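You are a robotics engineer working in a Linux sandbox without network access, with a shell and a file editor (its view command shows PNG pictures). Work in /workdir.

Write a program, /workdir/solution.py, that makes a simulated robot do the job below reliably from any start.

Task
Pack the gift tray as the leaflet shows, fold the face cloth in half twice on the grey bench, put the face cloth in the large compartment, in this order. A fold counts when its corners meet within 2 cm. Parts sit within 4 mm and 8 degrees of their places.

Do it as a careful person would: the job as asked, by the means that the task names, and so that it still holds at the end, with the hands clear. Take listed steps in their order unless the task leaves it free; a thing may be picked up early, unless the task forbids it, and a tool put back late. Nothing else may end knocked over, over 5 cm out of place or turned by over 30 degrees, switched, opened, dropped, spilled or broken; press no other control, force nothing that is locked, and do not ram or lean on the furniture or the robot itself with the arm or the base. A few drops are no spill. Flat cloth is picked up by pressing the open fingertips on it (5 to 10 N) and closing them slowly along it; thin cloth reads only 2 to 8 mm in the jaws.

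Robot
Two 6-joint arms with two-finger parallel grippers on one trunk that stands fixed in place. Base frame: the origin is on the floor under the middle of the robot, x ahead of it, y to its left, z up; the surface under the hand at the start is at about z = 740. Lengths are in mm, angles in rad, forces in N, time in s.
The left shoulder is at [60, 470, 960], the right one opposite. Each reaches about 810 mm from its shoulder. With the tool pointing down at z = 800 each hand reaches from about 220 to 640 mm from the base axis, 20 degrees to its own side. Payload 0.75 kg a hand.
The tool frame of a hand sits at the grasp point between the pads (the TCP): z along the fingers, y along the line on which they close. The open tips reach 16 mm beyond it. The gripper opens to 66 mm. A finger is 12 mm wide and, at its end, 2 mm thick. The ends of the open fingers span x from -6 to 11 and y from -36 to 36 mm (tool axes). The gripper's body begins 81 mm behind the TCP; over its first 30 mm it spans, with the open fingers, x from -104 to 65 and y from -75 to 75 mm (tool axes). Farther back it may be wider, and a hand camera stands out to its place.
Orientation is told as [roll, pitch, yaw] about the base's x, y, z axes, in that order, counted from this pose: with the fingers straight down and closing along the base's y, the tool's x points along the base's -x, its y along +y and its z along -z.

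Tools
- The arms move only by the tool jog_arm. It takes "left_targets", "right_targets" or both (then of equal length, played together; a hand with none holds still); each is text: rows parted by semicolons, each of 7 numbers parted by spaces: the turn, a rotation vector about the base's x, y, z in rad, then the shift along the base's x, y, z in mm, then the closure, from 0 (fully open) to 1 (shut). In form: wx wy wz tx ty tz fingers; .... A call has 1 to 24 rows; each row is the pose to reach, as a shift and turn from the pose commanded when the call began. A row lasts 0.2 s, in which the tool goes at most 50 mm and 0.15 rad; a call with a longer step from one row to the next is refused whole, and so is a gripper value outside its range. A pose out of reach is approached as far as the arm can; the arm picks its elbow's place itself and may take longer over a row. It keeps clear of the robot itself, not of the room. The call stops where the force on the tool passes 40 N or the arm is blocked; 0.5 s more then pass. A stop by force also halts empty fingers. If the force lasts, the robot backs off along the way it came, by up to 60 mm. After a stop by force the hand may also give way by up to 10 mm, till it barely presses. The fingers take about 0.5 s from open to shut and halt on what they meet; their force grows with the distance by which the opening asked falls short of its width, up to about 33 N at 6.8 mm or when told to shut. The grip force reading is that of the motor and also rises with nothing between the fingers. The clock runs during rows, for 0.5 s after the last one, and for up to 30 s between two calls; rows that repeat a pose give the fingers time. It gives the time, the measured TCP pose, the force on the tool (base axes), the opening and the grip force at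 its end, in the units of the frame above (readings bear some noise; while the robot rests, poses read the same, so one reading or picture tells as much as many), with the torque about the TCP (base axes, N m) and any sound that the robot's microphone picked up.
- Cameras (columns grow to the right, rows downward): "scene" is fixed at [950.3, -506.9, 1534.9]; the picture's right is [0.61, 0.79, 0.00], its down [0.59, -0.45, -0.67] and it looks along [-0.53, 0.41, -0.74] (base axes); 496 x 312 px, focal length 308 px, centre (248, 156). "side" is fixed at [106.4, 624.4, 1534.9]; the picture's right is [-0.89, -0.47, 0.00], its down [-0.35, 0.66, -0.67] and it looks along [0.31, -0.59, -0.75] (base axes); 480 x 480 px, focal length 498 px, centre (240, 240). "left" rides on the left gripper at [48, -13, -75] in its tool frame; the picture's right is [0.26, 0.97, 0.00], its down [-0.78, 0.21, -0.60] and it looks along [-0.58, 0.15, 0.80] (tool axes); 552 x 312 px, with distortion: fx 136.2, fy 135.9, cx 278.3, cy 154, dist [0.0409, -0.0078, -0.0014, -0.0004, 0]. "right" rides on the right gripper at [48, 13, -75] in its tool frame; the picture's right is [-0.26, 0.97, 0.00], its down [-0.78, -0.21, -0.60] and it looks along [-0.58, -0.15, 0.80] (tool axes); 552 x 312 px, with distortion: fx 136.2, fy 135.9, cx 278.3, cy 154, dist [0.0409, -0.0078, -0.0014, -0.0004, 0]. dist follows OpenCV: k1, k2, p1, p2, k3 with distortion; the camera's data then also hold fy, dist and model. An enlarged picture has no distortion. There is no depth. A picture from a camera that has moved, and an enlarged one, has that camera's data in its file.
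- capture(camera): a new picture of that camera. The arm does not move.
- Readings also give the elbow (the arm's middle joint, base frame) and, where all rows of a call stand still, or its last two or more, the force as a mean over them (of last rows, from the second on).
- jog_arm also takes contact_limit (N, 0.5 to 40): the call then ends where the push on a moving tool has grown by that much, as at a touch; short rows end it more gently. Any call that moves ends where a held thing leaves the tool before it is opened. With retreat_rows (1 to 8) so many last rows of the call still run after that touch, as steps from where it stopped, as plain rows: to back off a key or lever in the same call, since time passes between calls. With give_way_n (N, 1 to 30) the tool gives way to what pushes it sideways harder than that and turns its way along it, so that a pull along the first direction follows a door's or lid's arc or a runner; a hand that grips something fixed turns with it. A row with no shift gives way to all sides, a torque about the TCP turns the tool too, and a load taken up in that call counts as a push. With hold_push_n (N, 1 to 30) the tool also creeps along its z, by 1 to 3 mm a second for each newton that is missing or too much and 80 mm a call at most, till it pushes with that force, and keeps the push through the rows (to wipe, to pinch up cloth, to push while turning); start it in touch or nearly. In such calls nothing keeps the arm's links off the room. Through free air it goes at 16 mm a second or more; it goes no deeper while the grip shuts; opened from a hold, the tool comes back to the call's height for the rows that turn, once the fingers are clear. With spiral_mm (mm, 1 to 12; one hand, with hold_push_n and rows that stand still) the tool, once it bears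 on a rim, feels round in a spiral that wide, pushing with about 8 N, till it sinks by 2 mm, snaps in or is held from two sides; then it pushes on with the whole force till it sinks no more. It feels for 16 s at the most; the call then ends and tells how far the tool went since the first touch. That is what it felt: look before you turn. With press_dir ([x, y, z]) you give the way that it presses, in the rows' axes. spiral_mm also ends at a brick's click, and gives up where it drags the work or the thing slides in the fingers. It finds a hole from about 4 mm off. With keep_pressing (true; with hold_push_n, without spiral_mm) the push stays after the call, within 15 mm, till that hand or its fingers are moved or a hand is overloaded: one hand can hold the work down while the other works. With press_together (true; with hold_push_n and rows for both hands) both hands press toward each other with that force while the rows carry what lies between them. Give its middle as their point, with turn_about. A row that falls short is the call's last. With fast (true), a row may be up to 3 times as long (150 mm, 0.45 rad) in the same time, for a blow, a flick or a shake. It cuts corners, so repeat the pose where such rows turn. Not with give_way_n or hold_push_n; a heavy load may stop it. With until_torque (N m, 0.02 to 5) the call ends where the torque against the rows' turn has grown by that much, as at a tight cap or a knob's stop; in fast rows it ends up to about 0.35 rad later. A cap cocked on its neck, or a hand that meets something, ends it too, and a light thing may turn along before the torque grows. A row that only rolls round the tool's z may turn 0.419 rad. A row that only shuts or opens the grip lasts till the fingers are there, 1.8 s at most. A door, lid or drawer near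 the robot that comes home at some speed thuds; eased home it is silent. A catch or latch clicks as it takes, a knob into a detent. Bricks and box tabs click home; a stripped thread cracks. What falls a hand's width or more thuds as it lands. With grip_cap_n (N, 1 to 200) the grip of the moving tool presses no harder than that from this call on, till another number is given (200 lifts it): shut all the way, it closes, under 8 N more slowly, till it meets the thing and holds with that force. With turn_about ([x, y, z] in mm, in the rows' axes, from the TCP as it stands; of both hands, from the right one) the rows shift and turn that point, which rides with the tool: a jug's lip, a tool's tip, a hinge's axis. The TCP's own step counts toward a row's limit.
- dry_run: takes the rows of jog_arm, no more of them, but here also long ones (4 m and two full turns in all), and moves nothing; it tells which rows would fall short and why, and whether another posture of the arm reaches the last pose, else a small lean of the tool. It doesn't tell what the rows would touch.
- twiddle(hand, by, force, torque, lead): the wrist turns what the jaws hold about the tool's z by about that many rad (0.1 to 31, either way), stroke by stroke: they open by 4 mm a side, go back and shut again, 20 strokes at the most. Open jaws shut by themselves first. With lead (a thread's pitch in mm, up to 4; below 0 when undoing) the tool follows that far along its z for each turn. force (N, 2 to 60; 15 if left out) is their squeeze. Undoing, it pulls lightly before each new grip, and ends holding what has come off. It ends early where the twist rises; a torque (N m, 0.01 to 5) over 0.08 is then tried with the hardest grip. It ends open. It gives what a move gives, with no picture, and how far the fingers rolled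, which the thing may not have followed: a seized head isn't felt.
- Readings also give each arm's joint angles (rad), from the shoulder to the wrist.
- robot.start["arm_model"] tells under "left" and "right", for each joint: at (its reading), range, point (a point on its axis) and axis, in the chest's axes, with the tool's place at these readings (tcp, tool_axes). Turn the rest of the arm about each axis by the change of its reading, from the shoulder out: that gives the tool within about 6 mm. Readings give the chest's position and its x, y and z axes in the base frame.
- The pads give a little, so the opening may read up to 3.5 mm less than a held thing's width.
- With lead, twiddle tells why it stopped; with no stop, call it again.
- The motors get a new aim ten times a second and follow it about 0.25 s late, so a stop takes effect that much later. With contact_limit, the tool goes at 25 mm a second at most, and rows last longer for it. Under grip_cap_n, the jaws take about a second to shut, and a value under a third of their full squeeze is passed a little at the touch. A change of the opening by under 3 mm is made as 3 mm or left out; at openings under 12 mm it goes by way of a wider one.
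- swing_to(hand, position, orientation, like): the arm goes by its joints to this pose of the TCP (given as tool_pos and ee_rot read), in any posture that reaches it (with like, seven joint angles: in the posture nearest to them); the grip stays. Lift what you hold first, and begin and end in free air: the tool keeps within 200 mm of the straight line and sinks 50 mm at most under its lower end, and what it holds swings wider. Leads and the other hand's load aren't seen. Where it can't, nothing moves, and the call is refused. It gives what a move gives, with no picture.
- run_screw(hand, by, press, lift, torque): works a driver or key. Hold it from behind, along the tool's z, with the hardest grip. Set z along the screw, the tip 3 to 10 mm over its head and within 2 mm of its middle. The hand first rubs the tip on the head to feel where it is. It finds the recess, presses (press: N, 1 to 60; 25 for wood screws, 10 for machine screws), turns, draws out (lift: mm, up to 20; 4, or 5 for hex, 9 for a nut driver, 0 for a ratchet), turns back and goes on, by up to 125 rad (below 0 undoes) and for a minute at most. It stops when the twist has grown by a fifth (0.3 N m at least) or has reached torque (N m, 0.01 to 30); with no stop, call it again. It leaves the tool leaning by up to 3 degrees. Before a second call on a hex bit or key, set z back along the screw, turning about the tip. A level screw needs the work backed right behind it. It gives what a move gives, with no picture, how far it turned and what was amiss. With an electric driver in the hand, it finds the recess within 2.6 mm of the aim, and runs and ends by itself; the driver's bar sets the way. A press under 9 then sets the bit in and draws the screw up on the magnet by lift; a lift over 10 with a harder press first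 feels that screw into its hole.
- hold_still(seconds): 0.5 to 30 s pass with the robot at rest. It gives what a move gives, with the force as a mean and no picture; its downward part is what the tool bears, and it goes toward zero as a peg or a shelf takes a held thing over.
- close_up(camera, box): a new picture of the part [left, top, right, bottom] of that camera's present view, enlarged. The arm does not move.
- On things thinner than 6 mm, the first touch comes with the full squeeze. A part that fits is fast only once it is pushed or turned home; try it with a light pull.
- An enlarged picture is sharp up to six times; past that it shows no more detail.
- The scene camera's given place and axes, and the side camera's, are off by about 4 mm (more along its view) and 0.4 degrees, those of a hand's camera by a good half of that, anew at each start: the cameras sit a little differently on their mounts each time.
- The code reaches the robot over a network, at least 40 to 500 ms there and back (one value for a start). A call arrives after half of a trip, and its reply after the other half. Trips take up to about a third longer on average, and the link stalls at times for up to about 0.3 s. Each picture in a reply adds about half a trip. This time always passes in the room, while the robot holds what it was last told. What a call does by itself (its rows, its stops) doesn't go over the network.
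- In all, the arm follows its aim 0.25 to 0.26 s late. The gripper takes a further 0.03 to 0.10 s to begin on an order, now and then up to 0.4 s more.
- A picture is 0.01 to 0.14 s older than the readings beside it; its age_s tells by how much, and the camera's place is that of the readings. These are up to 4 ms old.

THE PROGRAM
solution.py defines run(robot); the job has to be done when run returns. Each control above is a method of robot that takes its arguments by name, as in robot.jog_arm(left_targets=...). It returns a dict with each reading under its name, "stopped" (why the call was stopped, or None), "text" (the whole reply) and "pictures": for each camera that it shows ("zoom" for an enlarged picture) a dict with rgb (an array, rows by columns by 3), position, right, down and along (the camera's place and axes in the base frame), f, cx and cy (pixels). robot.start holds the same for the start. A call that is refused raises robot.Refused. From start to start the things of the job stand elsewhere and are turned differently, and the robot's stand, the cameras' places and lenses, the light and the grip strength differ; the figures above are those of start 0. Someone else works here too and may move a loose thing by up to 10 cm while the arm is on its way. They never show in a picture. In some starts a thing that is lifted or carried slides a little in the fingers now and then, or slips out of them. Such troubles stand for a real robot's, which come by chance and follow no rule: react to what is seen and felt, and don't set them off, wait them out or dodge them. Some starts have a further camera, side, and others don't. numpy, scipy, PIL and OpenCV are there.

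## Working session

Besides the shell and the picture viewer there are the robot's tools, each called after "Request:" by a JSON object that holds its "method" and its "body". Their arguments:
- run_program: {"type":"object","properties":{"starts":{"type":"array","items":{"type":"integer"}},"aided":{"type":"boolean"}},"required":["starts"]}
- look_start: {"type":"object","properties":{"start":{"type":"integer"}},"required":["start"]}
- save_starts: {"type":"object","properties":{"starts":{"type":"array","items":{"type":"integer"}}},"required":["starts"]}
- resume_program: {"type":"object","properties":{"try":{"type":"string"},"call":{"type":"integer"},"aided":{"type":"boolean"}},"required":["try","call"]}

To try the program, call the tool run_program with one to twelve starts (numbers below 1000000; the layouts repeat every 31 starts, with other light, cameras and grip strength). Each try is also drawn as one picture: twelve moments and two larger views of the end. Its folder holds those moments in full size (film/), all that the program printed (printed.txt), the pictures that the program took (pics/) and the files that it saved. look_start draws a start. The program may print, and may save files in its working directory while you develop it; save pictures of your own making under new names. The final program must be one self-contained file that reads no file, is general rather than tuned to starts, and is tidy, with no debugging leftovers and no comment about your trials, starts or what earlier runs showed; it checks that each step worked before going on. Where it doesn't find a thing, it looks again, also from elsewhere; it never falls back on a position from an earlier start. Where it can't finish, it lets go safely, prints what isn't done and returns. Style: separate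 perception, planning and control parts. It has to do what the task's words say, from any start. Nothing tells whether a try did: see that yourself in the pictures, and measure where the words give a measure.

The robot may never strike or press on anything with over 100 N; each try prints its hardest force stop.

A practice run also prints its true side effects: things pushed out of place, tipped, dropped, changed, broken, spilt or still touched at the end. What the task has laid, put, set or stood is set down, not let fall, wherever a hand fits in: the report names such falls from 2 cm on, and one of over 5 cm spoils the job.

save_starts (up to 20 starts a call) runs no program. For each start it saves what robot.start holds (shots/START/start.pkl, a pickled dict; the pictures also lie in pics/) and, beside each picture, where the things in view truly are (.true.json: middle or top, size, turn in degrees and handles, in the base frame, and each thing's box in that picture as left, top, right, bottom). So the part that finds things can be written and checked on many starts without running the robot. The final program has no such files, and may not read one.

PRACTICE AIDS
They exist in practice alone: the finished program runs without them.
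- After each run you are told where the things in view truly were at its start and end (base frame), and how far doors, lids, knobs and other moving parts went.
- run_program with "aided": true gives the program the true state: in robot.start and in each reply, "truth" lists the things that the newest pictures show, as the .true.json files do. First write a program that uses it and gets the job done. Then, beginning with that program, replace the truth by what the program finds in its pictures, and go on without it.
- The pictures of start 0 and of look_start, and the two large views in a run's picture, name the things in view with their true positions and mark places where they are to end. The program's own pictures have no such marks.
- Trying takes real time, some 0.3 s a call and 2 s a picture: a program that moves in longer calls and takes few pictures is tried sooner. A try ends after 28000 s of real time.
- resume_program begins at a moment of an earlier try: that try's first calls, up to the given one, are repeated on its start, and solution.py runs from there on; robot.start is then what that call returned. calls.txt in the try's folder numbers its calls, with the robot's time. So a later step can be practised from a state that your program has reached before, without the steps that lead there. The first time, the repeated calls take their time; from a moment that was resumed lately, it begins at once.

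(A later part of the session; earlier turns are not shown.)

```bash
cd /workdir && cat src/f_packing.py
```

```text
# ========================================================================= the job

class Cell:
    """The robot with its picture of the world, and the skills that both parts of the job use."""

    def __init__(self, robot):
        self.world = World(robot.start)
        self.eyes = Eyes(robot, self.world)
        self.motion = Motion(robot, self.world)
        self.left, self.right = (self.motion.hands[name] for name in HANDS)
        self.tray = Thing(TRAY)

    @property
    def front(self):
        """The least x at which the bench is known to bear."""
        return self.world.outline_points(self.tray)[:, 0].min() - 10

    @property
    def far(self):
        return self.world.outline_points(self.tray)[:, 0].max()

    @property
    def beside(self):
        """The y from which on the bench is clear of the tray."""
        return self.world.outline_points(self.tray)[:, 1].max()

    def go(self, hand, path, **options):
        stopped = self.motion.follow({hand: path}, **options)
        if stopped and "left the tool" not in stopped:
            self.motion.follow({hand: [raised(hand.pose, 40)]})
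        return not stopped

    def travel(self, hand, pose, gap=None):
        """Takes an empty hand to a pose, high enough to pass over everything."""
        here = hand.pose
        path = [pose]
        if norm(pose[:2] - here[:2]) > 60 or abs(pose[3] - here[3]) > 0.5:
            path = [raised(end, max(0.0, TRAVEL_Z - end[2])) for end in (here, pose)] + path
        return self.go(hand, path, gaps={hand: hand.gap if gap is None else gap})

    def rest(self, *hands):
        for hand in hands:
            if norm(hand.pose[:3] - RESTING[hand.name][:3]) > 30 or norm(hand.pose[3:] - RESTING[hand.name][3:]) > 0.15:
                self.travel(hand, RESTING[hand.name])

    def calibrate_cameras(self):
        """Finds how each hand's camera sits on its mount from where the fingertips show."""
        for hand in (self.left, self.right):
            tips = apply(hand.tool, np.vstack(finger_pieces(hand.opening)))
            self.world.update(self.eyes.look(hand.name, tips), [Thing(FINGERS)], 4.5)

    def search(self, things, others=()):
        """Finds the things on the bench, looking from more places until all are clearly seen."""
        found = {thing.shape: [] for thing in things}
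        taken = [self.world.place_of(other)[:2, 3] for other in others if other.base is not None]
        hands = (self.right, self.left) if TRAY in found else (self.left, self.right)
        stations = [(hand, lookouts(hand.name)[k]) for ks in ((0, 1), (2, 3)) for hand in hands for k in ks]
        for number, (hand, pose) in enumerate([*stations[:4], (None, None), *stations[4:]]):
            if hand:
                self.rest(self.left if hand is self.right else self.right)
                self.travel(hand, pose, Hand.WIDEST)
            view = self.eyes.look(hand.name if hand else "scene")
            for shape, best in found.items():
                for sighting in sightings(view, self.world.camera(view), shape, *WORK_AREA):
                    if shape is TRAY or not (self.in_tray(sighting[1]) or any(norm(sighting[1] - p) < 40 for p in taken)):
                        best.append(sighting)
            chosen = choose_sightings(things, found)
            if number % 2 and all(thing in chosen and chosen[thing][0] > CLEAR_SCORE[thing.shape] for thing in things):
                break
        for thing, (_, place, yaw) in chosen.items():
            self.world.lay(thing, place, yaw, 30)
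        missing = [thing.shape.name for thing in things if thing not in chosen]
        if missing:
            raise Trouble("not found: " + ", ".join(missing))

    def in_tray(self, place, margin=10):
        local = apply(inverse(self.world.place_of(self.tray)), np.array([*place, BENCH]))
        return bool((abs(local[:2]) < TRAY.size[:2] / 2 + margin).all())

    def resight(self, hand, thing, radius, others=()):
        """Finds a thing anew near where it was, from where the hand is."""
        place = self.world.place_of(thing)[:3, 3]
        view = self.eyes.look(hand.name, place + ring(radius + thing.shape.size[0] / 2, 0))
        rivals = [self.world.place_of(other)[:2, 3] for other in [*others, *self.tray.contents]
                  if other.shape.colours == thing.shape.colours]
        found = sightings(view, self.world.camera(view), thing.shape, place[:2] - radius, place[:2] + radius)
        for score, spot, yaw in sorted(found, key=lambda s: norm(s[1] - place[:2]) / 400 - s[0]):
            if any(norm(spot - rival) < 30 for rival in rivals):
                continue
            if (thing is self.tray or not self.in_tray(spot)) and self.world.update_at(view, thing, spot, yaw):
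                return True
            if (thing is not self.tray and self.in_tray(spot, thing.shape.size[0] / 2) and self.in_tray(place[:2], 120)
                    and self.world.update_at(view, thing, spot, yaw, level=False)):
                return True
        return False

    def set_down(self, hand):
        """Lowers what a hand holds till it bears on something, and lets go."""
        self.motion.follow({hand: [raised(hand.pose, BENCH + 4 - hand.pose[2])]}, step=10, contact_limit=6)
        self.motion.set_jaws({hand: Hand.WIDEST}, rows=4)
        self.go(hand, [raised(hand.pose, 60)], step=20)

    def withdraw(self):
        """Sets down whatever the hands still hold, and takes them clear."""
        for hand in (self.right, self.left):
            if hand.gap == 0 and hand.opening > 1.2:
                self.set_down(hand)
            self.rest(hand)

    def look_at_tray(self, x=-40, z=210, yaw=0.0):
        """Measures the tray's place anew from above it. Tells whether it was seen."""
        tray = self.world.place_of(self.tray)
        place = apply(tray, np.array([x, 0, 0]))
        self.travel(self.right, turned_near(make_pose(place, BENCH + z, yaw_of(tray) + yaw), self.right.arm), Hand.WIDEST)
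        return self.resight(self.right, self.tray, 110)

    def survey_tray(self):
        """Finds the tray, and learns the right arm's errors from two views of it."""
        for _ in range(3):
            self.search([self.tray])
            if self.look_at_tray() and self.look_at_tray(-60, 130, np.pi / 2):
                return
        raise Trouble("the tray was not found")


CLEAR_SCORE = {TRAY: 0.6, DISH: 0.6, RACK: 0.8, SOAP: 0.72, LIGHT: 0.86}


def choose_sightings(things, found):
    """Gives each thing its best sighting, no two at one place."""
    chosen = {}
    ranked = sorted(((shape, sighting) for shape, group in found.items() for sighting in group),
                    key=lambda entry: CLEAR_SCORE[entry[0]] - entry[1][0])
    for shape, sighting in ranked:
        waiting = [thing for thing in things if thing.shape is shape and thing not in chosen]
        if waiting and all(norm(sighting[1] - other[1]) > 45 for other in chosen.values()):
            chosen[waiting[0]] = sighting
    return chosen


class Packer:
    """Puts the five parts in the tray."""

    def __init__(self, cell):
        self.cell, self.world, self.eyes, self.motion = cell, cell.world, cell.eyes, cell.motion
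        self.parts = [Thing(shape) for shape in (DISH, RACK, SOAP, LIGHT, LIGHT)]
        self.packed = cell.tray.contents
        self.clutter = self.tall = np.zeros((0, 3))

    def spots(self, part):
        """Where in the tray the leaflet has the part and, if it is stacked, where the one beneath it is."""
        index = self.parts.index(part)
        spot = np.array([WELLS_X, (0, 0, 0, -WELLS_Y, WELLS_Y)[index]])
        return [spot, self.packed[self.parts[index - 1]][:2, 3]] if part.shape in (RACK, SOAP) else [spot]

    def goal(self, part):
        place = np.mean(self.spots(part), axis=0)
        return self.world.place_of(self.cell.tray) @ level_frame(*place, SEAT_LEVEL[part.shape], np.pi / 2)

    def others(self, part):
        return [other for other in self.parts if other is not part and other not in self.packed]

    def run(self):
        """Packs the parts that are not in their places, until a look over the tray shows them all there."""
        for _ in range(3):
            waiting = [part for part in self.parts if part not in self.packed]
            if waiting:
                self.cell.search(waiting)
            for part in waiting:
                if not any(self.pack(part) for _ in range(7)):
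                    raise Trouble("the %s is not in its place" % part.shape.name)
            if self.review():
                return
        raise Trouble("the parts do not stay in their places")

    def review(self):
        """Looks whether the parts that show from above are still in their places, from two sides if in doubt."""
        self.cell.rest(self.cell.left)
        doubtful = self.parts[2:]
        for yaw in (0.0, np.pi / 2):
            if doubtful:
                self.cell.look_at_tray(-75, 130, yaw)
                doubtful = [part for part in doubtful if not (self.inspect(part) and self.in_place(part, 4.5))]
        for part in doubtful:
            print("REVIEW FAILED", part.shape.name)  #D
            self.recover(self.cell.right, part)
        return len(self.packed) == len(self.parts)

    def pack(self, part):
        """One attempt to bring the part from where it is to its place."""
        cell = self.cell
        if not self.holds(cell.right, part):
            if not cell.in_tray(self.world.place_of(part)[:2, 3]):
                self.map_bench(part)
            costs = {hand: self.grasp(hand, part)[1] for hand in (cell.left, cell.right)}
            if costs[cell.right] > max(0.45, costs[cell.left]):
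                cell.rest(cell.right)
                if not (self.take(cell.left, part) and self.relay(part)):
                    return self.recover(cell.left, part)
            cell.rest(cell.left)
            if not self.take(cell.right, part):
                return self.recover(cell.right, part)
        if not self.insert(part):
            return not self.holds(cell.right, part) and self.recover(cell.right, part)
        return self.in_place(part) if self.inspect(part) else self.recover(cell.right, part)

    def recover(self, hand, part):
        """Looks for a part that is not where it was thought to be. Tells whether it happens to sit in its place."""
        print("LOST", part.shape.name, hand.pose, hand.opening)  #D
        cell, last = self.cell, self.world.place_of(part)
        if self.holds(hand, part):
            cell.set_down(hand)
        self.world.lay(part, last[:2, 3], yaw_of(last), 30)
        self.motion.set_jaws({hand: Hand.WIDEST})
        cell.go(hand, [raised(hand.pose, 40)])
        for turned in (0, np.pi / 2):
            cell.travel(hand, viewpoint(hand.arm, last[:2, 3], 180, hand.arm.bearing(last[:2, 3]) + turned))
            if cell.resight(hand, part, 130, self.others(part)):
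                near = norm(self.world.place_of(part)[:2, 3] - self.goal(part)[:2, 3]) < 8
                return near and hand is cell.right and self.inspect(part) and self.in_place(part)
        cell.search([part], self.others(part))
        return False

    def cramped(self, part):
        place = self.world.place_of(part)
        return self.cell.in_tray(place[:2, 3]) or tilt_of(place) > 0.08

    def grasp(self, hand, part):
        """The pose in which the hand takes the part, its strain and the gap to come with."""
        shape, place = part.shape, self.world.place_of(part)
        gap = min(shape.size[1] + (10 if self.cramped(part) else 18), Hand.WIDEST)
        if not self.cramped(part):
            return *grasp_pose(hand.arm, shape, place, self.cell.far, hand.pose), gap
        rims = [apply(spot, rim(*other.shape.size)) for other, spot in self.packed.items()]
        obstacles = apply(self.world.place_of(self.cell.tray), np.vstack([TRAY_WALLS, *rims]))
        return *cramped_grasp(hand.arm, shape, place, gap, obstacles), gap

    def map_bench(self, part):
        """Notes what lies between the arms, and what is too tall to carry things over."""
        self.cell.rest(self.cell.left, self.cell.right)
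        views = [self.eyes.look(name) for name in HANDS]
        plan = Plan((WORK_AREA[0][0], -330), (640, 330), 6.0)
        cloth = plan.places[covered_bench(self.world, views, plan, ["purple"])]
        clutter = plan.places[covered_bench(self.world, views, plan, ["purple", "pink", "teal", "brown"])]
        own = self.world.place_of(part)[:2, 3]
        clutter = np.vstack([clutter[norm(clutter - own) > norm(part.shape.size[:2]) / 2 + 8], cloth])
        self.clutter = np.c_[clutter, np.full(len(clutter), BENCH)]
        self.tall = np.c_[cloth, np.full(len(cloth), BENCH + 58)][::3]

    def line_up(self, hand, target, measure, within):
        """Brings the hand to a pose that each new picture tells more exactly, coming from above."""
        for attempt in range(7):
            pose = target()
            miss = pose - hand.pose
            print("  line", miss)  #D
            size = max(norm(miss[:2]), abs(miss[2]) / 2, 60 * abs(miss[3]), 30 * norm(miss[4:]))
            if attempt and size < within * (0.9 + attempt / 8):
                break
            if norm(miss[:2]) > 45:
                self.cell.travel(hand, raised(pose, 45))
            if not (self.cell.go(hand, [run_up(hand.arm, pose), pose], step=12) and measure()):
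                return False
        return True

    def take(self, hand, part):
        """Grips the part, having looked at it from high and from close above."""
        shape, world, cell = part.shape, self.world, self.cell
        clearance = shape.size[2] - GRIP_HEIGHT[shape] + 14

        def grasp(above=0.0):
            pose, cost, _ = self.grasp(hand, part)
            if np.isinf(cost):
                raise Trouble("the %s is out of reach" % shape.name)
            return pose + np.r_[above * world.place_of(part)[:3, 2], 0, 0, 0]

        def measure():
            view = self.eyes.look(hand.name, world.outline_points(part))
            return world.update(view, [part], 6) or cell.resight(hand, part, 115, self.others(part))

        cell.travel(hand, drawn_back(grasp(), 115), Hand.WIDEST)
        if not ((self.cramped(part) and measure()) or cell.resight(hand, part, 110, self.others(part))):
            return False
        if not self.line_up(hand, lambda: grasp(clearance), measure, 1.9):
            return False
        pose, down = grasp(), -world.place_of(part)[:3, 2]
        self.motion.set_jaws({hand: self.grasp(hand, part)[2]})
        if self.motion.sink(hand, (pose - hand.pose)[:3] @ down, 2.5, down):
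            return False
        print("  down", hand.name, shape.name, pose - hand.pose)  #D
        self.motion.settle({hand: pose}, 3.0, 1)
        self.motion.set_jaws({hand: 0.0})
        print("  shut", pose - hand.pose, hand.opening)  #D
        self.note_held(hand, part)
        return self.holds(hand, part)

    def holds(self, hand, part):
        return part.holder == hand.name and abs(hand.opening - part.shape.size[1] + 1.5) < 5

    def note_held(self, hand, part):
        """Counts the part's place from the tool, whose jaws have centred it."""
        held = inverse(hand.tool) @ self.world.place_of(part)
        across = np.array([0.0, 1.0, 0.0])
        upright = unit(held[:3, 2] * [1, 0, 1])
        held = frame(held[:3, 3] * [1, 0, 1], np.array([np.cross(across, upright), across, upright]).T)
        self.world.put(part, held, [3.0, 0.8, 3.0, 0.02, 0.06, 0.015], hand.name)

    def let_go(self, hand, part):
        place = self.world.place_of(part)
        self.motion.set_jaws({hand: min(part.shape.size[1] + 14, Hand.WIDEST)}, rows=3)
        self.world.lay(part, place[:2, 3], yaw_of(place), 3.0)
        self.cell.go(hand, [raised(hand.pose, 30), drawn_back(raised(hand.pose, 30), 40)], step=20)

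    def held(self, hand, part):
        return inverse(hand.tool) @ self.world.place_of(part)

    def check_hold(self, hand, part, over_tray=False):
        """Measures how the part sits in the fingers, and where the hand is over the tray."""
        if not self.holds(hand, part):
            return False
        world, tray = self.world, self.cell.tray
        points = world.outline_points(part)
        if over_tray:
            points = np.vstack([points, points.mean(axis=0) + ring(85, -10)])
        view = self.eyes.look(hand.name, points)
        for doubt in (1.0, 5.0, 12.0):
            world.put(part, self.held(hand, part), [1.5 * doubt, 0.6, 1.2 * doubt, 0.015, 0.025 * doubt, 0.012], hand.name)
            if world.update(view, [part], 4 + doubt):
                break
        else:
            print("  hold not seen")  #D
            world.put(part, self.held(hand, part), [1.5, 0.6, 1.2, 0.015, 0.025, 0.012], hand.name)
        if over_tray and not world.update(view, [part, tray], 6, least=0.35):
            print("  tray not seen")  #D
            here = hand.pose
            self.cell.go(hand, [raised(here, 45)], step=15)
            found = self.cell.resight(hand, tray, 120)
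            print("  resight", found)  #D
        return self.holds(hand, part)

    def carry(self, hand, part, end):
        """Lifts the part and carries it low to above the end pose."""
        start = hand.pose
        lift = start[2] - self.world.place_of(part)[2, 3]
        tray = self.world.place_of(self.cell.tray)
        stack = [apply(tray @ place, other.shape.body) for other, place in self.packed.items() if other.shape is SOAP]
        path = carry_path(start, end, lift, np.vstack([self.tall, *stack]), part.shape.size[0] / 2 + 12, self.cell.front)
        return self.cell.go(hand, path, step=30)

    def relay(self, part):
        """Sets the part that the left hand holds down where the right hand can take it."""
        cell, hand = self.cell, self.cell.left
        if not (cell.go(hand, [raised(hand.pose, 20)], step=10) and self.check_hold(hand, part)):
            return False
        goal = relay_goal(hand.arm, cell.right.arm, part.shape, self.held(hand, part), self.clutter, cell.front)
        if not (self.carry(hand, part, placing_pose(hand.arm, self.held(hand, part), goal, (0, np.pi)))
                and self.check_hold(hand, part)):
            return False
        pose = placing_pose(hand.arm, self.held(hand, part), goal, (0, np.pi))
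        if not cell.go(hand, [raised(pose, 14)], step=12) or self.motion.sink(hand, hand.pose[2] - pose[2], 3.5):
            return False
        print("relay", goal[:3, 3], pose - hand.pose)  #D
        self.let_go(hand, part)
        return cell.resight(hand, part, 40, self.others(part))

    def insert(self, part):
        """Lowers the part that the right hand holds into its place; anew, a little aside, if it stands on a rim."""
        cell, hand = self.cell, self.cell.right
        release = RELEASE_HEIGHT[part.shape]
        hover = SEAT_DEPTH[part.shape] + 6 if SEAT_DEPTH[part.shape] else release

        def target(above=0.0, aside=(0.0, 0.0)):
            return placing_pose(hand.arm, self.held(hand, part), self.goal(part), (0, np.pi)) + [*aside, above, 0, 0, 0]

        def measure():
            return self.check_hold(hand, part, over_tray=True)

        if not (cell.go(hand, [raised(hand.pose, 20)], step=10) and self.check_hold(hand, part)
                and self.carry(hand, part, target()) and measure()):
            return False
        for attempt in range(6):
            aside = 1.4 * (attempt > 1) * heading(2.4 * attempt)
            if not self.line_up(hand, lambda: target(hover, aside), measure, 1.05):
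                return False
            if hover > release:
                self.motion.sink(hand, hand.pose[2] - target(release)[2], 2.0, contact_limit=9 + 2 * attempt)
                self.world.jostled(cell.tray)
            print("  in", target(release) - hand.pose, hand.push)  #D
            if hand.pose[2] - target(release)[2] < 2.5 + attempt / 2 or hover == release:
                self.let_go(hand, part)
                return True
            if not (cell.go(hand, [raised(hand.pose, 25)], step=12) and measure()):
                return False
        return False

    def inspect(self, part):
        """Measures a part that should be in its place. Tells whether it is seen there or thereabouts."""
        self.packed.pop(part, None)
        view = self.eyes.look("right", self.goal(part)[:3, 3] + ring(90, 0))
        for doubt in (1.0, 3.0):
            self.world.put(part, self.goal(part), doubt * np.array([3, 3, 2, 0.04, 0.04, 0.06]),
                           sunk=SEAT_DEPTH[part.shape])
            if self.world.update(view, [part, self.cell.tray], 4 * doubt, least=0.35):
                return True
        return False

    def in_place(self, part, within=3.2):
        """Whether the part sits level in its place; if so, it counts as packed.

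        Its distance is the least sure of what a picture tells, so it is moved along the line of sight to its level.
        """
        from_base = inverse(self.world.place_of(self.cell.tray))
        place, goal = from_base @ self.world.place_of(part), from_base @ self.goal(part)
        highest = apply(place, part.shape.body * [1, 1, 0])[:, 2].max() - goal[2, 3]
        eye = (from_base @ self.cell.right.tool @ self.world.mounts["right"])[:3, 3]
        sight = apply(place, part.shape.size * UP) - eye
        spot = eye[:2] + sight[:2] * (goal[2, 3] + part.shape.size[2] - eye[2]) / sight[2]
        turned = 0.0 if part.shape is LIGHT else wrap(yaw_of(place) - yaw_of(goal))
        print("seated", spot - self.spots(part)[0], "raw", place[:3, 3] - [*self.spots(part)[0], goal[2, 3]], np.degrees(turned).round(1), highest.round(1))  #D
        if (norm(spot - self.spots(part)).max() > within or abs(turned) > 0.1
                or highest > (5.0 if part.shape is DISH else 6.0)):
            return False
        self.packed[part] = level_frame(*spot, goal[2, 3], yaw_of(goal) + turned)
        return True
```

```bash
cd /workdir && cat src/g_folding.py src/z_main.py; cat tools/mkc.sh tools/final.sh tools/var.sh tools/p.sh tools/c.sh; cat exp/g1.py exp/p3.py
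```

```text
class Folder:
    """Folds the cloth twice and lays it in the tray."""

    HEM, INSIDE, SPAN, BIAS, PRESS = 16.0, 8.0, 208.0, 6.0, 11.0

    def __init__(self, cell):
        self.cell, self.world, self.eyes, self.motion = cell, cell.world, cell.eyes, cell.motion
        self.hands = (cell.right, cell.left)
        self.folds, self.trails, self.centre = 0, 0, None

    def log(self, tag):  #D
        pass  #D
  #D
    def run(self):
        """Looks the cloth over before each step, and starts anew where it does not lie as it should."""
        for _ in range(24):
            outline = self.look_over() if self.folds else None
            self.log("STATE%d" % self.folds)
            if self.folds and not is_folded(outline, self.folds):
                self.folds = 0
                self.loosen()
            if self.folds == 0:
                done = self.take_hem(self.find_hem()) and self.fold_once()
            elif self.folds == 1:
                done = self.fold_twice(outline)
            elif in_compartment(outline, self.world.place_of(self.cell.tray)):
                return
            else:
                done = self.stow(*outline.box())
            if done:
                self.folds = min(self.folds + 1, 2)
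            else:
                self.log("FAILED")
                self.let_go()
        raise Trouble("the face cloth did not stay folded")

    @property
    def site(self):
        """Where the middle of the once folded cloth's open edge is to lie."""
        return np.array([self.cell.front + 134, max(-50.0, self.cell.beside + 185)])

    def outline(self, hand, centre, radius, layers=1):
        view = self.eyes.look(hand.name, np.r_[centre, BENCH] + ring(radius, 0))
        return ClothOutline(view, self.world.camera(view), centre, radius, BENCH + LAYER * (layers + 0.5) / 2)

    def corner_near(self, hand, expected, radius, arm=30):
        """The corner that the hand sees nearest to the expected one, or None."""
        found = [corner for corner in self.outline(hand, expected.place, radius + 60).corners(arm)
                 if norm(corner.place - expected.place) < radius and abs(wrap(corner.yaw - expected.yaw)) < 0.7]
        print("  near", hand.name, expected.place, [(c.place, np.degrees(c.yaw), c.flaw) for c in found])  #D
        return min(found, key=lambda corner: norm(corner.place - expected.place) / 10 + corner.flaw, default=None)

    def locate(self):
        """The middle of the cloth, looked for from more places until it is seen."""
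        cell = self.cell
        plan = Plan(WORK_AREA[0] - 60, WORK_AREA[1] + 60, 6.0)
        for number in range(4):
            poses = {hand: lookouts(hand.name)[number if number < 3 or hand is cell.right else 0] for hand in self.hands}
            for hand in self.hands[::-1]:
                if number:
                    cell.travel(hand, poses[hand])
                else:
                    cell.rest(hand)
            mask = covered_bench(self.world, [self.eyes.look(name) for name in HANDS], plan, ["purple"])
            if mask.sum() * plan.cell ** 2 > 6000:
                return np.median(plan.places[mask], axis=0)
        raise Trouble("the face cloth was not found")

    def survey(self, hand, centre, layers=1, yaw=None):
        """The cloth's whole outline as a hand sees it from above."""
        self.cell.rest(*[other for other in self.hands if other is not hand])
        pose = viewpoint(hand.arm, centre, 250, yaw)
        self.cell.travel(hand, reachable(hand.arm, pose + np.r_[25 * tool_frame(pose)[:3, 0], 0, 0, 0]), Hand.WIDEST)
        return self.outline(hand, centre, 230, layers)

    def look_over(self):
        """The folded cloth's outline as the hand that is to take it next sees it."""
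        cell = self.cell
        hand, yaw = cell.right, np.pi * (self.folds == 1)
        if self.folds == 2:
            cell.rest(cell.left)
            cell.look_at_tray()
        for attempt in range(3):
            outline = self.survey(hand, self.centre, 2 * self.folds, yaw)
            print("  box", outline.area, outline.area > 6000 and outline.box()[1], outline.clear.mean())  #D
            seen = outline.points.mean(axis=0) if outline.area > 6000 else self.locate()
            moved, self.centre = norm(seen - self.centre), seen
            if moved < 35 and (attempt or is_folded(outline, self.folds)):
                break
        return outline

    def pinch(self, hand, pose, gap, height):
        """Presses the open fingertips on the cloth and closes them along it. Returns where, or None if they miss it."""
        self.motion.set_jaws({hand: gap})
        free = hand.push
        while height > -13:
            if self.motion.follow({hand: [np.r_[pose[:2], BENCH + height, pose[3:]]]}, step=8, press=True):
                return None
            self.log("down")
            lacking = self.PRESS - (hand.push - free)
            if lacking < 2 or hand.pose[2] - BENCH - height > 11:
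                break
            height -= np.clip(lacking / 2, 2, 5)
        touched = hand.pose[:2]
        self.motion.set_jaws({hand: 0.0}, rows=8)
        self.motion.set_jaws({hand: 0.0})
        self.log("pinched")
        return touched if self.holding(hand) else None

    def scoop(self, hand, place, inward):
        """Slides one fingertip along the bench under a fold, and brings the other one down on top of it."""
        gap = 58.0
        hover = scoop_pose(hand.arm, place, inward, -12, gap, BENCH + 7)
        self.cell.travel(hand, raised(hover, 25), gap)
        self.motion.follow({hand: [hover]}, step=9)
        self.motion.settle({hand: hover}, 2.5, 1)
        self.log("hover")
        under = scoop_pose(hand.arm, place, inward, 18, gap, BENCH + 7 + hand.pose[2] - hover[2])
        if self.motion.follow({hand: [under]}, step=4, hold_push_n=1.5, press_dir=[0, 0, -1]):
            return False
        self.log("under")
        level = hand.pose[2] - gap / 2 * np.sin(SCOOP_LEAN)
        self.motion.follow({hand: [scoop_pose(hand.arm, place, inward, 38, 12, level + 3)]}, step=3, gaps={hand: 12.0})
        self.motion.set_jaws({hand: 0.0}, rows=2)
        self.log("scooped")
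        return self.holding(hand)

    @staticmethod
    def holding(*hands):
        return all(1.2 < hand.opening < 40 and hand.gap == 0 for hand in hands)

    def release(self, *hands, gap=30.0, rows=5):
        self.motion.set_jaws({hand: gap for hand in hands}, rows=rows)
        self.log("open")
        self.motion.follow({hand: [raised(hand.pose, 25), reachable(hand.arm, raised(hand.pose, 70))] for hand in hands},
                           step=14)
        self.log("free")

    def let_go(self):
        """Frees the hands after a step that failed. Cloth that hangs from a hand is laid down first."""
        for hand in sorted(self.hands, key=self.holding):
            if self.holding(hand) and hand.pose[2] > BENCH + 45:
                if self.folds == 0 and not self.holding(*self.hands):
                    self.trail(hand)
                    continue
                holders = [other for other in self.hands if self.holding(other)]
                self.motion.follow({other: [reachable(other.arm, raised(other.pose, BENCH + 30 - other.pose[2]))]
                                    for other in holders}, step=14)
            if hand.gap < 20 or hand.pose[2] < BENCH + 60:
                self.release(hand, gap=45.0)

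    def take_edge(self, hand, corner, side):
        """Pinches the side edge by a corner, having looked at it from high and from close above."""
        def pose(height):
            return edge_pose(hand.arm, corner, side, self.INSIDE, self.HEM, BENCH + height, 0.12)

        for height, radius in ((120, 110), (44, 25)):
            self.cell.travel(hand, pose(height), Hand.WIDEST)
            corner = self.corner_near(hand, corner, radius)
            if corner is None:
                return False
        return self.pinch_at(hand, pose(0), 36.0, 1) is not None

    def pinch_at(self, hand, pose, gap, layers):
        hover = raised(pose, 18 + LAYER * layers)
        self.cell.go(hand, [raised(hover, 12), hover], step=12, gaps={hand: gap})
        self.motion.settle({hand: hover}, 2.0)
        return self.pinch(hand, pose, gap, 5.0 * layers - 8)

    def take_heap(self, place, gap):
        """Pinches the cloth at a place with the hand that reaches it best, and returns that hand."""
        cell = self.cell
        poses = {hand: best_pose(hand.arm, place, BENCH + 12, hand.arm.bearing(place) + np.array([0, -0.5, 0.5]),
                                 cell.far, hand.pose) for hand in self.hands}
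        hand = min(self.hands, key=lambda hand: poses[hand][1])
        cell.rest(*[other for other in self.hands if other is not hand])
        cell.travel(hand, raised(poses[hand][0], 70), Hand.WIDEST)
        self.pinch(hand, poses[hand][0], gap, 10.0)
        return hand

    def drag(self, grip, shift, turned):
        """Grips the cloth at a place and slides it over the bench."""
        hand = self.take_heap(grip, Hand.WIDEST)
        if self.holding(hand):
            here = hand.pose
            end = make_pose(here[:2] + shift, here[2] + 2, here[3] + turned, here[4:])
            self.cell.go(hand, [reachable(hand.arm, end)], step=16)
            self.log("dragged")
        self.release(hand, gap=60.0)

    def trail(self, hand):
        """Lets the cloth hang from one hand and draws it out on the bench."""
        first, last = trail_ends(hand.name, self.site, self.trails)
        self.trails += 1
        self.cell.rest(*[other for other in self.hands if other is not hand])
        here = hand.pose

        def pose(place, height):
            return reachable(hand.arm, make_pose(place, BENCH + height, here[3]))

        self.cell.go(hand, [pose(here[:2], max(200, here[2] - BENCH)), pose(here[:2], 380), pose(first, 380)], step=30)
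        self.log("hung")
        self.cell.go(hand, [pose(first, 345), pose(first + 0.85 * (last - first), 70), pose(last, 22)], step=22)
        self.log("trailed")
        self.release(hand, gap=45.0)

    def loosen(self):
        """Takes the cloth up and draws it out, so that other parts of it show."""
        hand = self.take_heap(self.locate(), 44.0)
        if self.holding(hand):
            self.trail(hand)
        else:
            self.release(hand, gap=45.0)

    def find_hem(self):
        """Brings two neighbouring corners to where the hands can take them, and returns them."""
        goal = self.site + [35, 0]
        for _ in range(10):
            centre = self.locate()
            outlines = [self.survey(hand, centre) for hand in self.hands[::-1]]
            pair = corner_pair([outline.corners() for outline in outlines])
            print("pair", [[(c.place, np.degrees(c.yaw), c.flaw) for c in cs] for cs in [o.corners() for o in outlines] + [pair or []]])  #D
            self.log("pair")
            if pair is None:
                self.loosen()
                continue
            line, middle = pair[1].place - pair[0].place, (pair[0].place + pair[1].place) / 2
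            turned = wrap(np.pi / 2 - angle_of(line))
            if norm(middle - goal) < 60 and abs(turned) < 0.45:
                return pair
            grip = middle + 72 * heading(angle_of(line) + np.pi / 2)
            turned = np.clip(turned, -1.3, 1.3)
            self.drag(grip, goal + 72 * heading(angle_of(line) + turned + np.pi / 2) - grip, turned)
        raise Trouble("the face cloth could not be laid out")

    def take_hem(self, pair):
        """Pinches both ends of a hem."""
        right, left = self.hands
        self.cell.rest(left)
        if not self.take_edge(right, pair[0], -1):
            return False
        aside = reachable(right.arm, make_pose(right.pose, BENCH + 22, np.pi, (0, 0.5)))
        self.cell.go(right, [raised(right.pose, 14), aside])
        self.log("aside")
        return self.holding(right) and self.take_edge(left, pair[1], 1) and self.holding(right)

    def spread(self, ends, span, *stations, step=25):
        """Moves both hands with the hem through stations. Tells whether they got there with it."""
        paths = {hand: [hem_pose(hand.arm, ends, OWN_SIDE[hand.name], span, *station) for station in stations]
                 for hand in self.hands}
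        stopped = self.motion.follow(paths, step=step)
        self.log("spread")
        return not stopped and self.holding(*self.hands)

    def lay_lower_half(self):
        """Hangs the cloth from the held hem and lays its lower half on the bench, anew if that lies askew.

        Returns the lower corners, or None if the hem was lost.
        """
        wanted = [Corner(self.site + [0, side * CLOTH / 2], yaw) for side, yaw in ((-1, np.pi / 2), (1, np.pi))]
        ends = [corner.place for corner in wanted]
        if not self.spread(ends, self.SPAN - 28, (-15, 130, 0.1)):
            return None
        for attempt in range(3):
            span, ahead = self.SPAN + 8 + 5 * attempt, 20 * attempt
            if not (self.spread(ends, span, (0, 220, 0.2), (-30, 325, 0.2), (-65 - ahead, 305, 0.2)) and self.spread(
                    ends, span, (-15 - ahead, 250, 0.2), (83, 190, 0.2), (150, 120, 0.2), (110, 120, 0.2), (60, 85, 0.25))):
                return None
            lower = [self.corner_near(hand, corner, 70, 26) for hand, corner in zip(self.hands, wanted)]
            if all(lower) and lies_straight(*lower):
                break
        return [seen or corner for seen, corner in zip(lower, wanted)]

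    def fold_once(self):
        """Lays the held hem on the opposite one, a little to the left, since the next fold draws it to the right."""
        self.log("HEM")
        lower = self.lay_lower_half()
        if lower is None:
            return False

        def ends():
            return [corner.place + self.BIAS * np.array([0.35 * side, 1]) for corner, side in zip(lower, (-1, 1))]

        if not self.spread(ends(), self.SPAN, (self.HEM + 12, 45, 0.1), step=12):
            return False
        lower = [self.corner_near(hand, corner, 30, 26) or corner for hand, corner in zip(self.hands, lower)]
        if not self.spread(ends(), self.SPAN, (self.HEM, 17, 0.0), step=12):
            return False
        self.release(*self.hands)
        self.centre = np.mean(ends(), axis=0) - [CLOTH / 4, 0]
        return True

    def fold_twice(self, outline):
        """Lays the right end of the once folded cloth on its left end, moving along the first fold."""
        hand = self.cell.right
        first, last = fold_ends(outline)
        way = unit(last - first)

        def pose(place, height, lean):
            return reachable(hand.arm, make_pose(place, BENCH + height, angle_of(way) + np.pi / 2, lean * way), angle_of(way))

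        for height, reach in ((120, 30), (50, 12)):
            self.cell.travel(hand, pose(first + 12 * way, height, 0.24), Hand.WIDEST)
            first = self.outline(hand, first, 80, 2).edge_at(first, -way, 70, reach)
            print("  first", first, np.degrees(angle_of(way)))  #D
        touched = self.pinch_at(hand, pose(first + 12 * way, 0, 0.24), 46.0, 2)
        if touched is None:
            return False
        start = hand.pose[:2]

        def over(*stations):
            flap = (touched - first) @ way + 8.5 + 1.5 * hand.opening
            path = [pose(start + share * ((last - start) @ way - flap) * way, height, 0.24 - 0.44 * share)
                    for share, height in stations]
            moved = self.cell.go(hand, path, step=15)
            self.log("arc")
            return path[-1] if moved and self.holding(hand) else None

        if over((0.05, 60), (0.25, 102), (0.5, 118), (0.6, 114)) is None:
            return False
        last = self.outline(hand, last, 80, 2).edge_at(last, way, 70, 30)
        print("  last", last)  #D
        end = over((0.8, 92), (0.95, 55), (1, 26))
        if end is None:
            return False
        self.motion.settle({hand: end}, 2.0, 1)
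        self.motion.follow({hand: [hand.pose + np.r_[14 * way, 6, 0, 0, 0]]}, step=3, gaps={hand: 30.0})
        self.log("open")
        self.cell.go(hand, [raised(hand.pose, 30), raised(hand.pose, 70)], step=14)
        self.log("free")
        self.centre = last - CLOTH / 4 * way
        return True

    def stow(self, corners, sides):
        """Takes the stack by its last fold, and draws it over the tray's wall into the large compartment."""
        cell, hand = self.cell, self.cell.right
        if not self.scoop(hand, (corners[0].place + corners[3].place) / 2, corners[0].yaw):
            return False
        start, end = hand.pose, self.world.place_of(cell.tray) @ frame(LARGE_COMPARTMENT)

        def pose(place, height, yaw, lean):
            return reachable(hand.arm, make_pose(place, BENCH + height, yaw, lean * heading(yaw + np.pi / 2)))

        def inside(*stations):
            return [pose(apply(end, np.array([0, y, 0])), height, yaw_of(end), lean) for y, height, lean in stations]

        gate = inside((205, 45, 0.55))[0]
        steer = np.clip(wrap(angle_of(start[:2] - gate[:2]) - np.pi / 2), -0.45, 0.45)
        approach = [pose(start[:2] + share * (gate[:2] - start[:2]), height, steer, 0.6) for share, height in ((0.25, 35), (0.8, 40))]
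        for path in (approach + [gate], inside((150, 62, 0.5), (70, 62, 0.5)), inside((10, 45, 0.45), (-34, 26, 0.45))):
            moved = cell.go(hand, path, step=18)
            self.log("stow")
            self.centre = hand.pose[:2] + [0, 35]
            if not (moved and self.holding(hand)):
                return False
        self.motion.set_jaws({hand: 32.0}, rows=4)
        cell.go(hand, [drawn_back(hand.pose, 30), raised(drawn_back(hand.pose, 45), 50)], step=16)
        self.log("free")
        return True


def run(robot):
    cell = Cell(robot)
    packer, folder = Packer(cell), Folder(cell)
    steps = [("finding the tray", cell.survey_tray), ("packing the tray", packer.run),
             ("folding the face cloth and laying it in the large compartment", folder.run),
             ("checking the packed parts", packer.run)]
    try:
        cell.calibrate_cameras()
        while steps:
            steps[0][1]()
            steps.pop(0)
    except (Trouble, robot.Refused) as trouble:
        print("Not done: %s (%s)." % ("; ".join(name for name, _ in steps), trouble))
    cell.withdraw()
#!/bin/sh
cd /workdir
python3 - <<'PY'
import glob,pickle,zlib,base64,os
out=[]
for f in sorted(glob.glob('runs/*/ck_*.pkl'))[-150:]:
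    d=pickle.load(open(f,'rb')); d['run']=f.split('/')[1]; out.append(d)
open('tmp/_cks.py','w').write('\nCKS=%r\n'%base64.b64encode(zlib.compress(pickle.dumps(out[::-1]))).decode())
PY
cat src/*.py exp/dbg.py exp/spy2.py tmp/_cks.py exp/ck.py "$@" > solution.py; python3 -m py_compile solution.py
#!/bin/sh
cd /workdir; cat src/*.py | grep -v '#D$' | grep -v '^ *self\.log("' > ${1:-solution.py}; python3 -m py_compile ${1:-solution.py}
#!/bin/sh
cd /workdir; echo "$1" > tmp/_var.py; tools/mkc.sh exp/g2.py tmp/_var.py
#!/bin/sh
sed 's/surprise//; s/   fit //' /workdir/runs/$1/out.txt | cut -c1-${2:-140} | grep -E "^  in|seated|STOP|not|LOST|REVIEW|TROUB|Error|real|down [lr]|NOTE|resight"
#!/bin/sh
# c.sh run : compact cloth log
cd /workdir; date; tools/sh2.sh $1 | tail -n +${2:-14} | grep -v "^ pose\|^CHECKP\|^hover\|^under\|^ fit" | sed 's/| [lr] \[ *\(29[0-9]\|30[0-9]\)[^|]*//g'
@staged
def run(cell,stage):
    f=Folder(cell); L,R=cell.left,cell.right; p=Packer(cell)
    try:
        if stage is None:
            cell.calibrate_cameras(); cell.survey_tray(); p.run(); cell.rest(L,R); ck_dump(cell,'packed')
        if stage=='hem':
            if f.fold_once(): f.folds=1
            else: f.let_go()
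        if stage in('once','twice'): f.folds=1+(stage=='twice'); f.centre=f.site-[68,-68*(f.folds-1)]
        f.run(); shot(cell,'end',apply(cell.world.place_of(cell.tray),np.zeros(3)),190)
        if stage is None: p.run()
        print('ALL DONE')
    except Trouble as t: print('TROUBLE',t)
    cell.withdraw(); f.log('END')
_log=Folder.log
def _log2(s,tag):
    _log(s,tag)
    if tag=='HEM': ck_dump(s.cell,'hem')
    if tag in('STATE1','STATE2','FAILED','pair','hung'):
        c=[x for x in s.motion.robot.truth or [] if x['name']=='face cloth']
        shot(s.cell,tag,c[0]['centre'] if c else (*(s.site if s.centre is None else s.centre),760),260 if tag in('FAILED','hung') else 200)
Folder.log=_log2
def _after(name,stage):
    g=getattr(Folder,name)
    def h(s,*a):
        r=g(s,*a)
        if r: ck_dump(s.cell,stage)
        return r
    setattr(Folder,name,h)
_after('fold_once','once'); _after('fold_twice','twice')
@staged
def run(cell,stage):
    f=Folder(cell); L,R=cell.left,cell.right; p=Packer(cell)
    try:
        cell.calibrate_cameras(); cell.survey_tray(); p.run(); cell.rest(L,R); ck_dump(cell,'packed')
        print('ALL DONE')
    except Trouble as t: print('TROUBLE',t)
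    cell.withdraw()
```

```bash
cd /workdir && ls an shots | head -120; ls shots/9 shots/9/pics; cat shots/9/pics/000_scene.true.json | head -80; cat exp/dbg.py exp/spy2.py exp/ck.py
```

```text
an:
col.py
con.py
conv.py
conv2.py
cv1.py
cv2_.py
det.py
dims.py
dims2.py
dims3.py
dk.py
fing.py
fing2.py
fit0.py
fit1.py
fit2.py
fit3.py
fit4.py
fric.py
fric2.py
fric3.py
fric4.py
fric5.py
jm.py
lay.py
lib.py
roll.py
seat.py
soap1.py
soap2.py
soap3.py
truth.py
zerr.py

shots:
0
1
10
11
12
13
14
15
16
17
18
19
2
20
21
22
23
24
25
26
27
28
29
3
30
4
5
6
7
8
9
shots/9:
pics
start.pkl

shots/9/pics:
000_left.json
000_left.png
000_left.true.json
000_right.json
000_right.png
000_right.true.json
000_scene.json
000_scene.png
000_scene.true.json
000_side.json
000_side.png
000_side.true.json
{"time_s": 0.0, "things": [{"name": "soap dish", "centre": [407.0, 22.0, 749.0], "size": [102.0, 58.0, 18.0], "yaw": -84.0, "tilt": 0, "foot_top_z": [740.0, 758.0], "box": [245, 155, 266, 183]}, {"name": "slatted rack", "centre": [389.0, 317.0, 751.0], "size": [88.0, 48.0, 23.0], "yaw": -159.0, "tilt": 0, "foot_top_z": [740.0, 763.0], "box": [211, 238, 243, 258]}, {"name": "guest soap", "centre": [448.0, 138.0, 751.0], "size": [66.0, 44.0, 22.0], "yaw": 48.0, "tilt": 0, "foot_top_z": [740.0, 762.0], "box": [221, 181, 244, 202]}, {"name": "tea light", "centre": [479.0, 419.0, 752.0], "size": [38.0, 38.0, 24.0], "yaw": -105.0, "tilt": 0, "foot_top_z": [740.0, 764.0], "box": [174, 261, 190, 278]}, {"name": "tea light", "centre": [522.0, 243.0, 752.0], "size": [38.0, 38.0, 24.0], "yaw": 82.0, "tilt": 0, "foot_top_z": [740.0, 764.0], "box": [191, 204, 204, 218]}, {"name": "face cloth", "centre": [490.0, -44.0, 761.0], "corners": [[405.0, -66.0, 748.0], [496.0, -185.0, 743.0], [597.0, 5.0, 744.0], [470.0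, 57.0, 760.0]], "top_z": 797.0, "own_corners": [[516.0, 13.0, 743.0], [415.0, -31.0, 743.0], [496.0, -185.0, 743.0], [597.0, 5.0, 744.0]], "lies_open": 0.37, "box": [209, 119, 258, 170]}, {"name": "grey bench", "top": [682.0, -52.0, 740.0], "size": [1240.0, 790.0], "yaw": -90.0}, {"name": "large compartment", "top": [527.0, -352.0, 744.0], "size": [212.0, 182.0], "yaw": -90.0}, {"name": "gift tray", "centre": [477.0, -352.0, 754.0], "size": [220.0, 290.0, 28.0], "yaw": -90.0, "tilt": 0, "foot_top_z": [740.0, 768.0], "box": [230, 70, 313, 108]}]}

# ---- experiment helpers
import sys, time, pickle
from PIL import Image
np.set_printoptions(precision=2, suppress=True, linewidth=200)
D = np.radians
LIMIT = [750, 1700]
class Spy:
    """wraps robot: logs calls, keeps truth"""
    def __init__(s, robot):
        s.r = robot; s.start = robot.start; s.Refused = robot.Refused; s.n = 0; s.truth = robot.start.get('truth'); s.log = []; s.t = robot.start.get('t', 0); s.t0 = time.time(); s.last = robot.start
    def __getattr__(s, name):
        def f(**k):
            if s.n > LIMIT[0] or time.time() - s.t0 > LIMIT[1]: raise RuntimeError('debug limit')
            r = getattr(s.r, name)(**k); s.n += 1
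            if r.get('truth'): s.truth = r['truth']
            if 't' in r: s.t = r['t']
            if 'left_tool_pos' in r: s.last = r
            s.log.append((s.n, name, k, {a: b for a, b in r.items() if a != 'pictures'}))
            if r.get('stopped'): print('STOP', s.n, r['stopped'])
            for l in r.get('text','').split('\n'):
                if 'out of reach' in l or 'short' in l or 'sound' in l: print('NOTE', s.n, l[:200])
            return r
        return f
    def thing(s, name, k=0): return [x for x in s.truth if x['name'] == name][k]
    def zoom(s, cam, P, radius, name):
        c = s.start['pictures'][cam]
        d = np.array(P) - c['position']; z = d @ c['along']
        u = c['cx'] + c['f'] * (d @ c['right']) / z; v = c['cy'] + c['f'] * (d @ c['down']) / z; r = c['f'] * radius / z
        H, W = c['rgb'].shape[:2]
        p = s.close_up(camera=cam, box=[float(x) for x in (max(0, u - r), max(0, v - r), min(W, u + r), min(H, v + r))])['pictures']['zoom']
        Image.fromarray(p['rgb']).save('z%03d_%s.png' % (s.n, name))
    def done(s):
        pickle.dump(s.log, open('log.pkl', 'wb')); print('real %.0f sim %.0f' % (time.time() - s.t0, s.t)); sys.stdout.flush()
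class FakeWorld:
    def __init__(s, start, model):
        s.arms = {h: Arm(model[h], np.array([0, 0, 960.])) for h in HANDS}; s.joints = {}; s.openings = {}
    def joint_offsets(s, h): return np.zeros(6)
    def tool(s, h): return s.arms[h].tool_at(s.joints[h])
_look=Eyes.look
def _spy_look(self,camera,points=None,margin=12):
    v=_look(self,camera,points,margin); v.n=self.robot.n; v.truth=self.robot.truth; return v
Eyes.look=_spy_look
def _draw(w,view,ths,mean,bp,k=2):
    im=cv2.resize((255*(view.rgb/255).clip(0,1)**.7).astype(np.uint8),None,fx=k,fy=k,interpolation=cv2.INTER_CUBIC)
    for P,u,n,o,*_ in w.edges(view,ths,mean,.5,bp):
        for a,b in zip(u,o): cv2.circle(im,(int((a[0]*k+k/2-.5)*8),int((a[1]*k+k/2-.5)*8)),9,(0,255,0) if abs(b)<1 else (255,255,0) if abs(b)<1.5 else (255,0,0),-1,cv2.LINE_AA,3)
    return im
_fit=World.fit; _cnt=[0]; FITS=[]
def _spy_fit(self,view,things,reaches,guess=None,by_pattern=True):
    m,S,q=_fit(self,view,things,reaches,guess,by_pattern); c=m-self.belief.mean; _cnt[0]+=1
    txt=''
    for t in things:
        if t.shape is FINGERS or not view.truth: continue
        own=t.base@nudge(self.part(t,m)); P=self.arms[t.holder].tool_at(self.joints[t.holder]+self.joint_offsets(t.holder,m))@own if t.holder else own
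        cen=apply(P,np.array([0,0,t.shape.size[2]/2])); tr=[np.array(x['centre']) for x in view.truth if x['name']==t.shape.name]
        if tr: txt+=' err %s'%(cen-min(tr,key=lambda x:norm(x-cen))).round(1)
    print('   fit n%d %s %s q=%s surprise %.0f%s'%(view.n,view.camera,[t.shape.name[-5:] for t in things],np.round(q,2),c@np.linalg.solve(self.belief.spread,c),txt)); sys.stdout.flush()
    Image.fromarray(_draw(self,view,things,m,by_pattern)).save('f%03d_%03d.jpg'%(view.n,_cnt[0]),quality=88)
    FITS.append((view.n,view.camera,view.focal,view.centre,[(t.shape.name,T,t.holder) for t,T in zip(things,self.to_camera(view,things,m))],None,q))
    return Fit(m,S,q)
World.fit=_spy_fit

# ---- checkpoints
def ck_dump(cell,stage):
    b=cell.motion.robot; w=cell.world; r=cell.motion.call('hold_still',seconds=0.5)
    names=[k for k in w.belief.blocks if not isinstance(k,Thing)]; idx=np.concatenate([w.belief.blocks[k] for k in names+[cell.tray]])
    s={k:v for k,v in b.start.items() if k not in('text','truth')}; s['pictures']={k:{a:(c.shape if a=='rgb' else c) for a,c in p.items()} for k,p in s['pictures'].items()}
    d=dict(t=r['t'],j=list(r['right_joint angles']),stage=stage,start=s,names=names,mean=w.belief.mean[idx],spread=w.belief.spread[np.ix_(idx,idx)],tray=cell.tray.base,
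        contents=[(t.shape.name,p) for t,p in cell.tray.contents.items()],hands={n:(h.lead,h.gap,h.pressing) for n,h in cell.motion.hands.items()},n=b.n)
    pickle.dump(d,open('ck_%s.pkl'%stage,'wb')); print('CHECKPOINT',stage,'own call',b.n,'t',r['t']); sys.stdout.flush()
def ck_load(robot):
    import base64,zlib
    now=robot.start; all_=pickle.loads(zlib.decompress(base64.b64decode(CKS)))
    d=min(all_,key=lambda d:abs(d['t']-now.get('t',0))+100*norm(np.array(d['j'])-now['right_joint angles']) if 't' in now else 0)
    b=Spy(robot); s=d['start']
    for p in s['pictures'].values(): p['rgb']=np.zeros(p['rgb'],np.uint8)
    b.start=s; cell=Cell(b); w=cell.world
    for h in cell.motion.hands.values(): h.read(now); h.lead,h.gap,h.pressing=d['hands'][h.name]
    w.belief=Belief()
    for k in d['names']+[cell.tray]: w.belief.fade(k,0,np.zeros(6))
    w.belief.mean,w.belief.spread=d['mean'],d['spread']; cell.tray.base=d['tray']
    shapes={x.name:x for x in(DISH,RACK,SOAP,LIGHT)}
    for n,p in d['contents']: cell.tray.contents[Thing(shapes[n])]=p
    print('RESUMED',d['run'],d['stage'],d['t'],now.get('t'))
    return b,cell,d['stage']
def _cor(s,tag=''):
    b=s.motion.robot; l=b.last; c=[x for x in b.truth or [] if x['name']=='face cloth']; txt=''
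    if c:
        C=np.array(c[0]['own_corners']); txt='%s %s %s'%(C.astype(int).tolist(),c[0]['lies_open'],c[0]['top_z'])
        d=norm(C[:,None,:2]-C[:,:2])
        if d.max()<90: o=np.argsort(C[:,2]); txt='%s rel %s %s %s SPREAD %.0f'%(C[o[0]].astype(int).tolist(),(C[o[1:]]-C[o[0]]).astype(int).tolist(),c[0]['lies_open'],c[0]['top_z'],d.max())
    print('%-8s n%d t%.0f'%(tag,b.n,b.t),txt,*['| %s %s o%.1f Fz%.0f'%(h.name[0],h.pose.round(1)[:3],h.opening,l[h.name+'_wrist_force'][2]) for h in s.hands[::-1] if h.pose[2]<1000 or h.opening<30]); sys.stdout.flush()
Folder.log=_cor
def shot(cell,name,P,r=170):
    b=cell.motion.robot; b.zoom('side' if 'side' in b.start['pictures'] else 'scene',P,r,name)
_outline=Folder.outline
def _spy_outline(s,hand,centre,radius,layers=1):
    keep=[]; look=s.eyes.look
    s.eyes.look=lambda *a,**k:(keep.append(look(*a,**k)),keep[-1])[1]
    try: o=_outline(s,hand,centre,radius,layers)
    finally: del s.eyes.look
    v=keep[0]; cam=s.world.camera(v); n=s.motion.robot.n
    pickle.dump((v.rgb.round().clip(0,255).astype(np.uint8),cam,v.focal,v.centre,v.truth),open('v%03d_%s.pkl'%(n,hand.name),'wb'))
    plan=Plan(centre-radius,centre+radius,radius/150); z=BENCH+LAYER*(layers+.5)/2
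    im=np.nan_to_num(plan.drawn(v,cam,v.rgb,z)); im=np.ascontiguousarray((255*(im/255).clip(0,1)**.7).astype(np.uint8)[:300,:300])
    for p,cl in zip(o.points,o.clear): im[tuple(((p-plan.low)/plan.cell).round().astype(int)[::-1].clip(0,299))]=(255,255,0) if cl else (255,0,0)
    for c in [x for x in v.truth or [] if x['name']=='face cloth']:
        for k,p in enumerate(c['own_corners']): cv2.circle(im,tuple(int(a) for a in (p[:2]-plan.low)/plan.cell),3,(255,0,0) if k>1 else (0,255,0),1)
    raw=cv2.resize((255*(v.rgb/255).clip(0,1)**.7).astype(np.uint8),(531,300))
    Image.fromarray(np.hstack([im.transpose(1,0,2)[::-1,::-1],raw])).save('o%03d_%s.jpg'%(n,hand.name),quality=90)
    return o
Folder.outline=_spy_outline
def staged(f):
    def run(robot):
        sys.stdout=open('out.txt','w')
        if robot.start.get('t',0)>1 or 'arm_model' not in robot.start: b,cell,stage=ck_load(robot)
        else: b=Spy(robot); cell=Cell(b); stage=None
        try: f(cell,stage)
        except Exception:
            import traceback; traceback.print_exc(file=sys.stdout)
        pickle.dump(FITS,open('fits.pkl','wb')); b.done()
    return run
```

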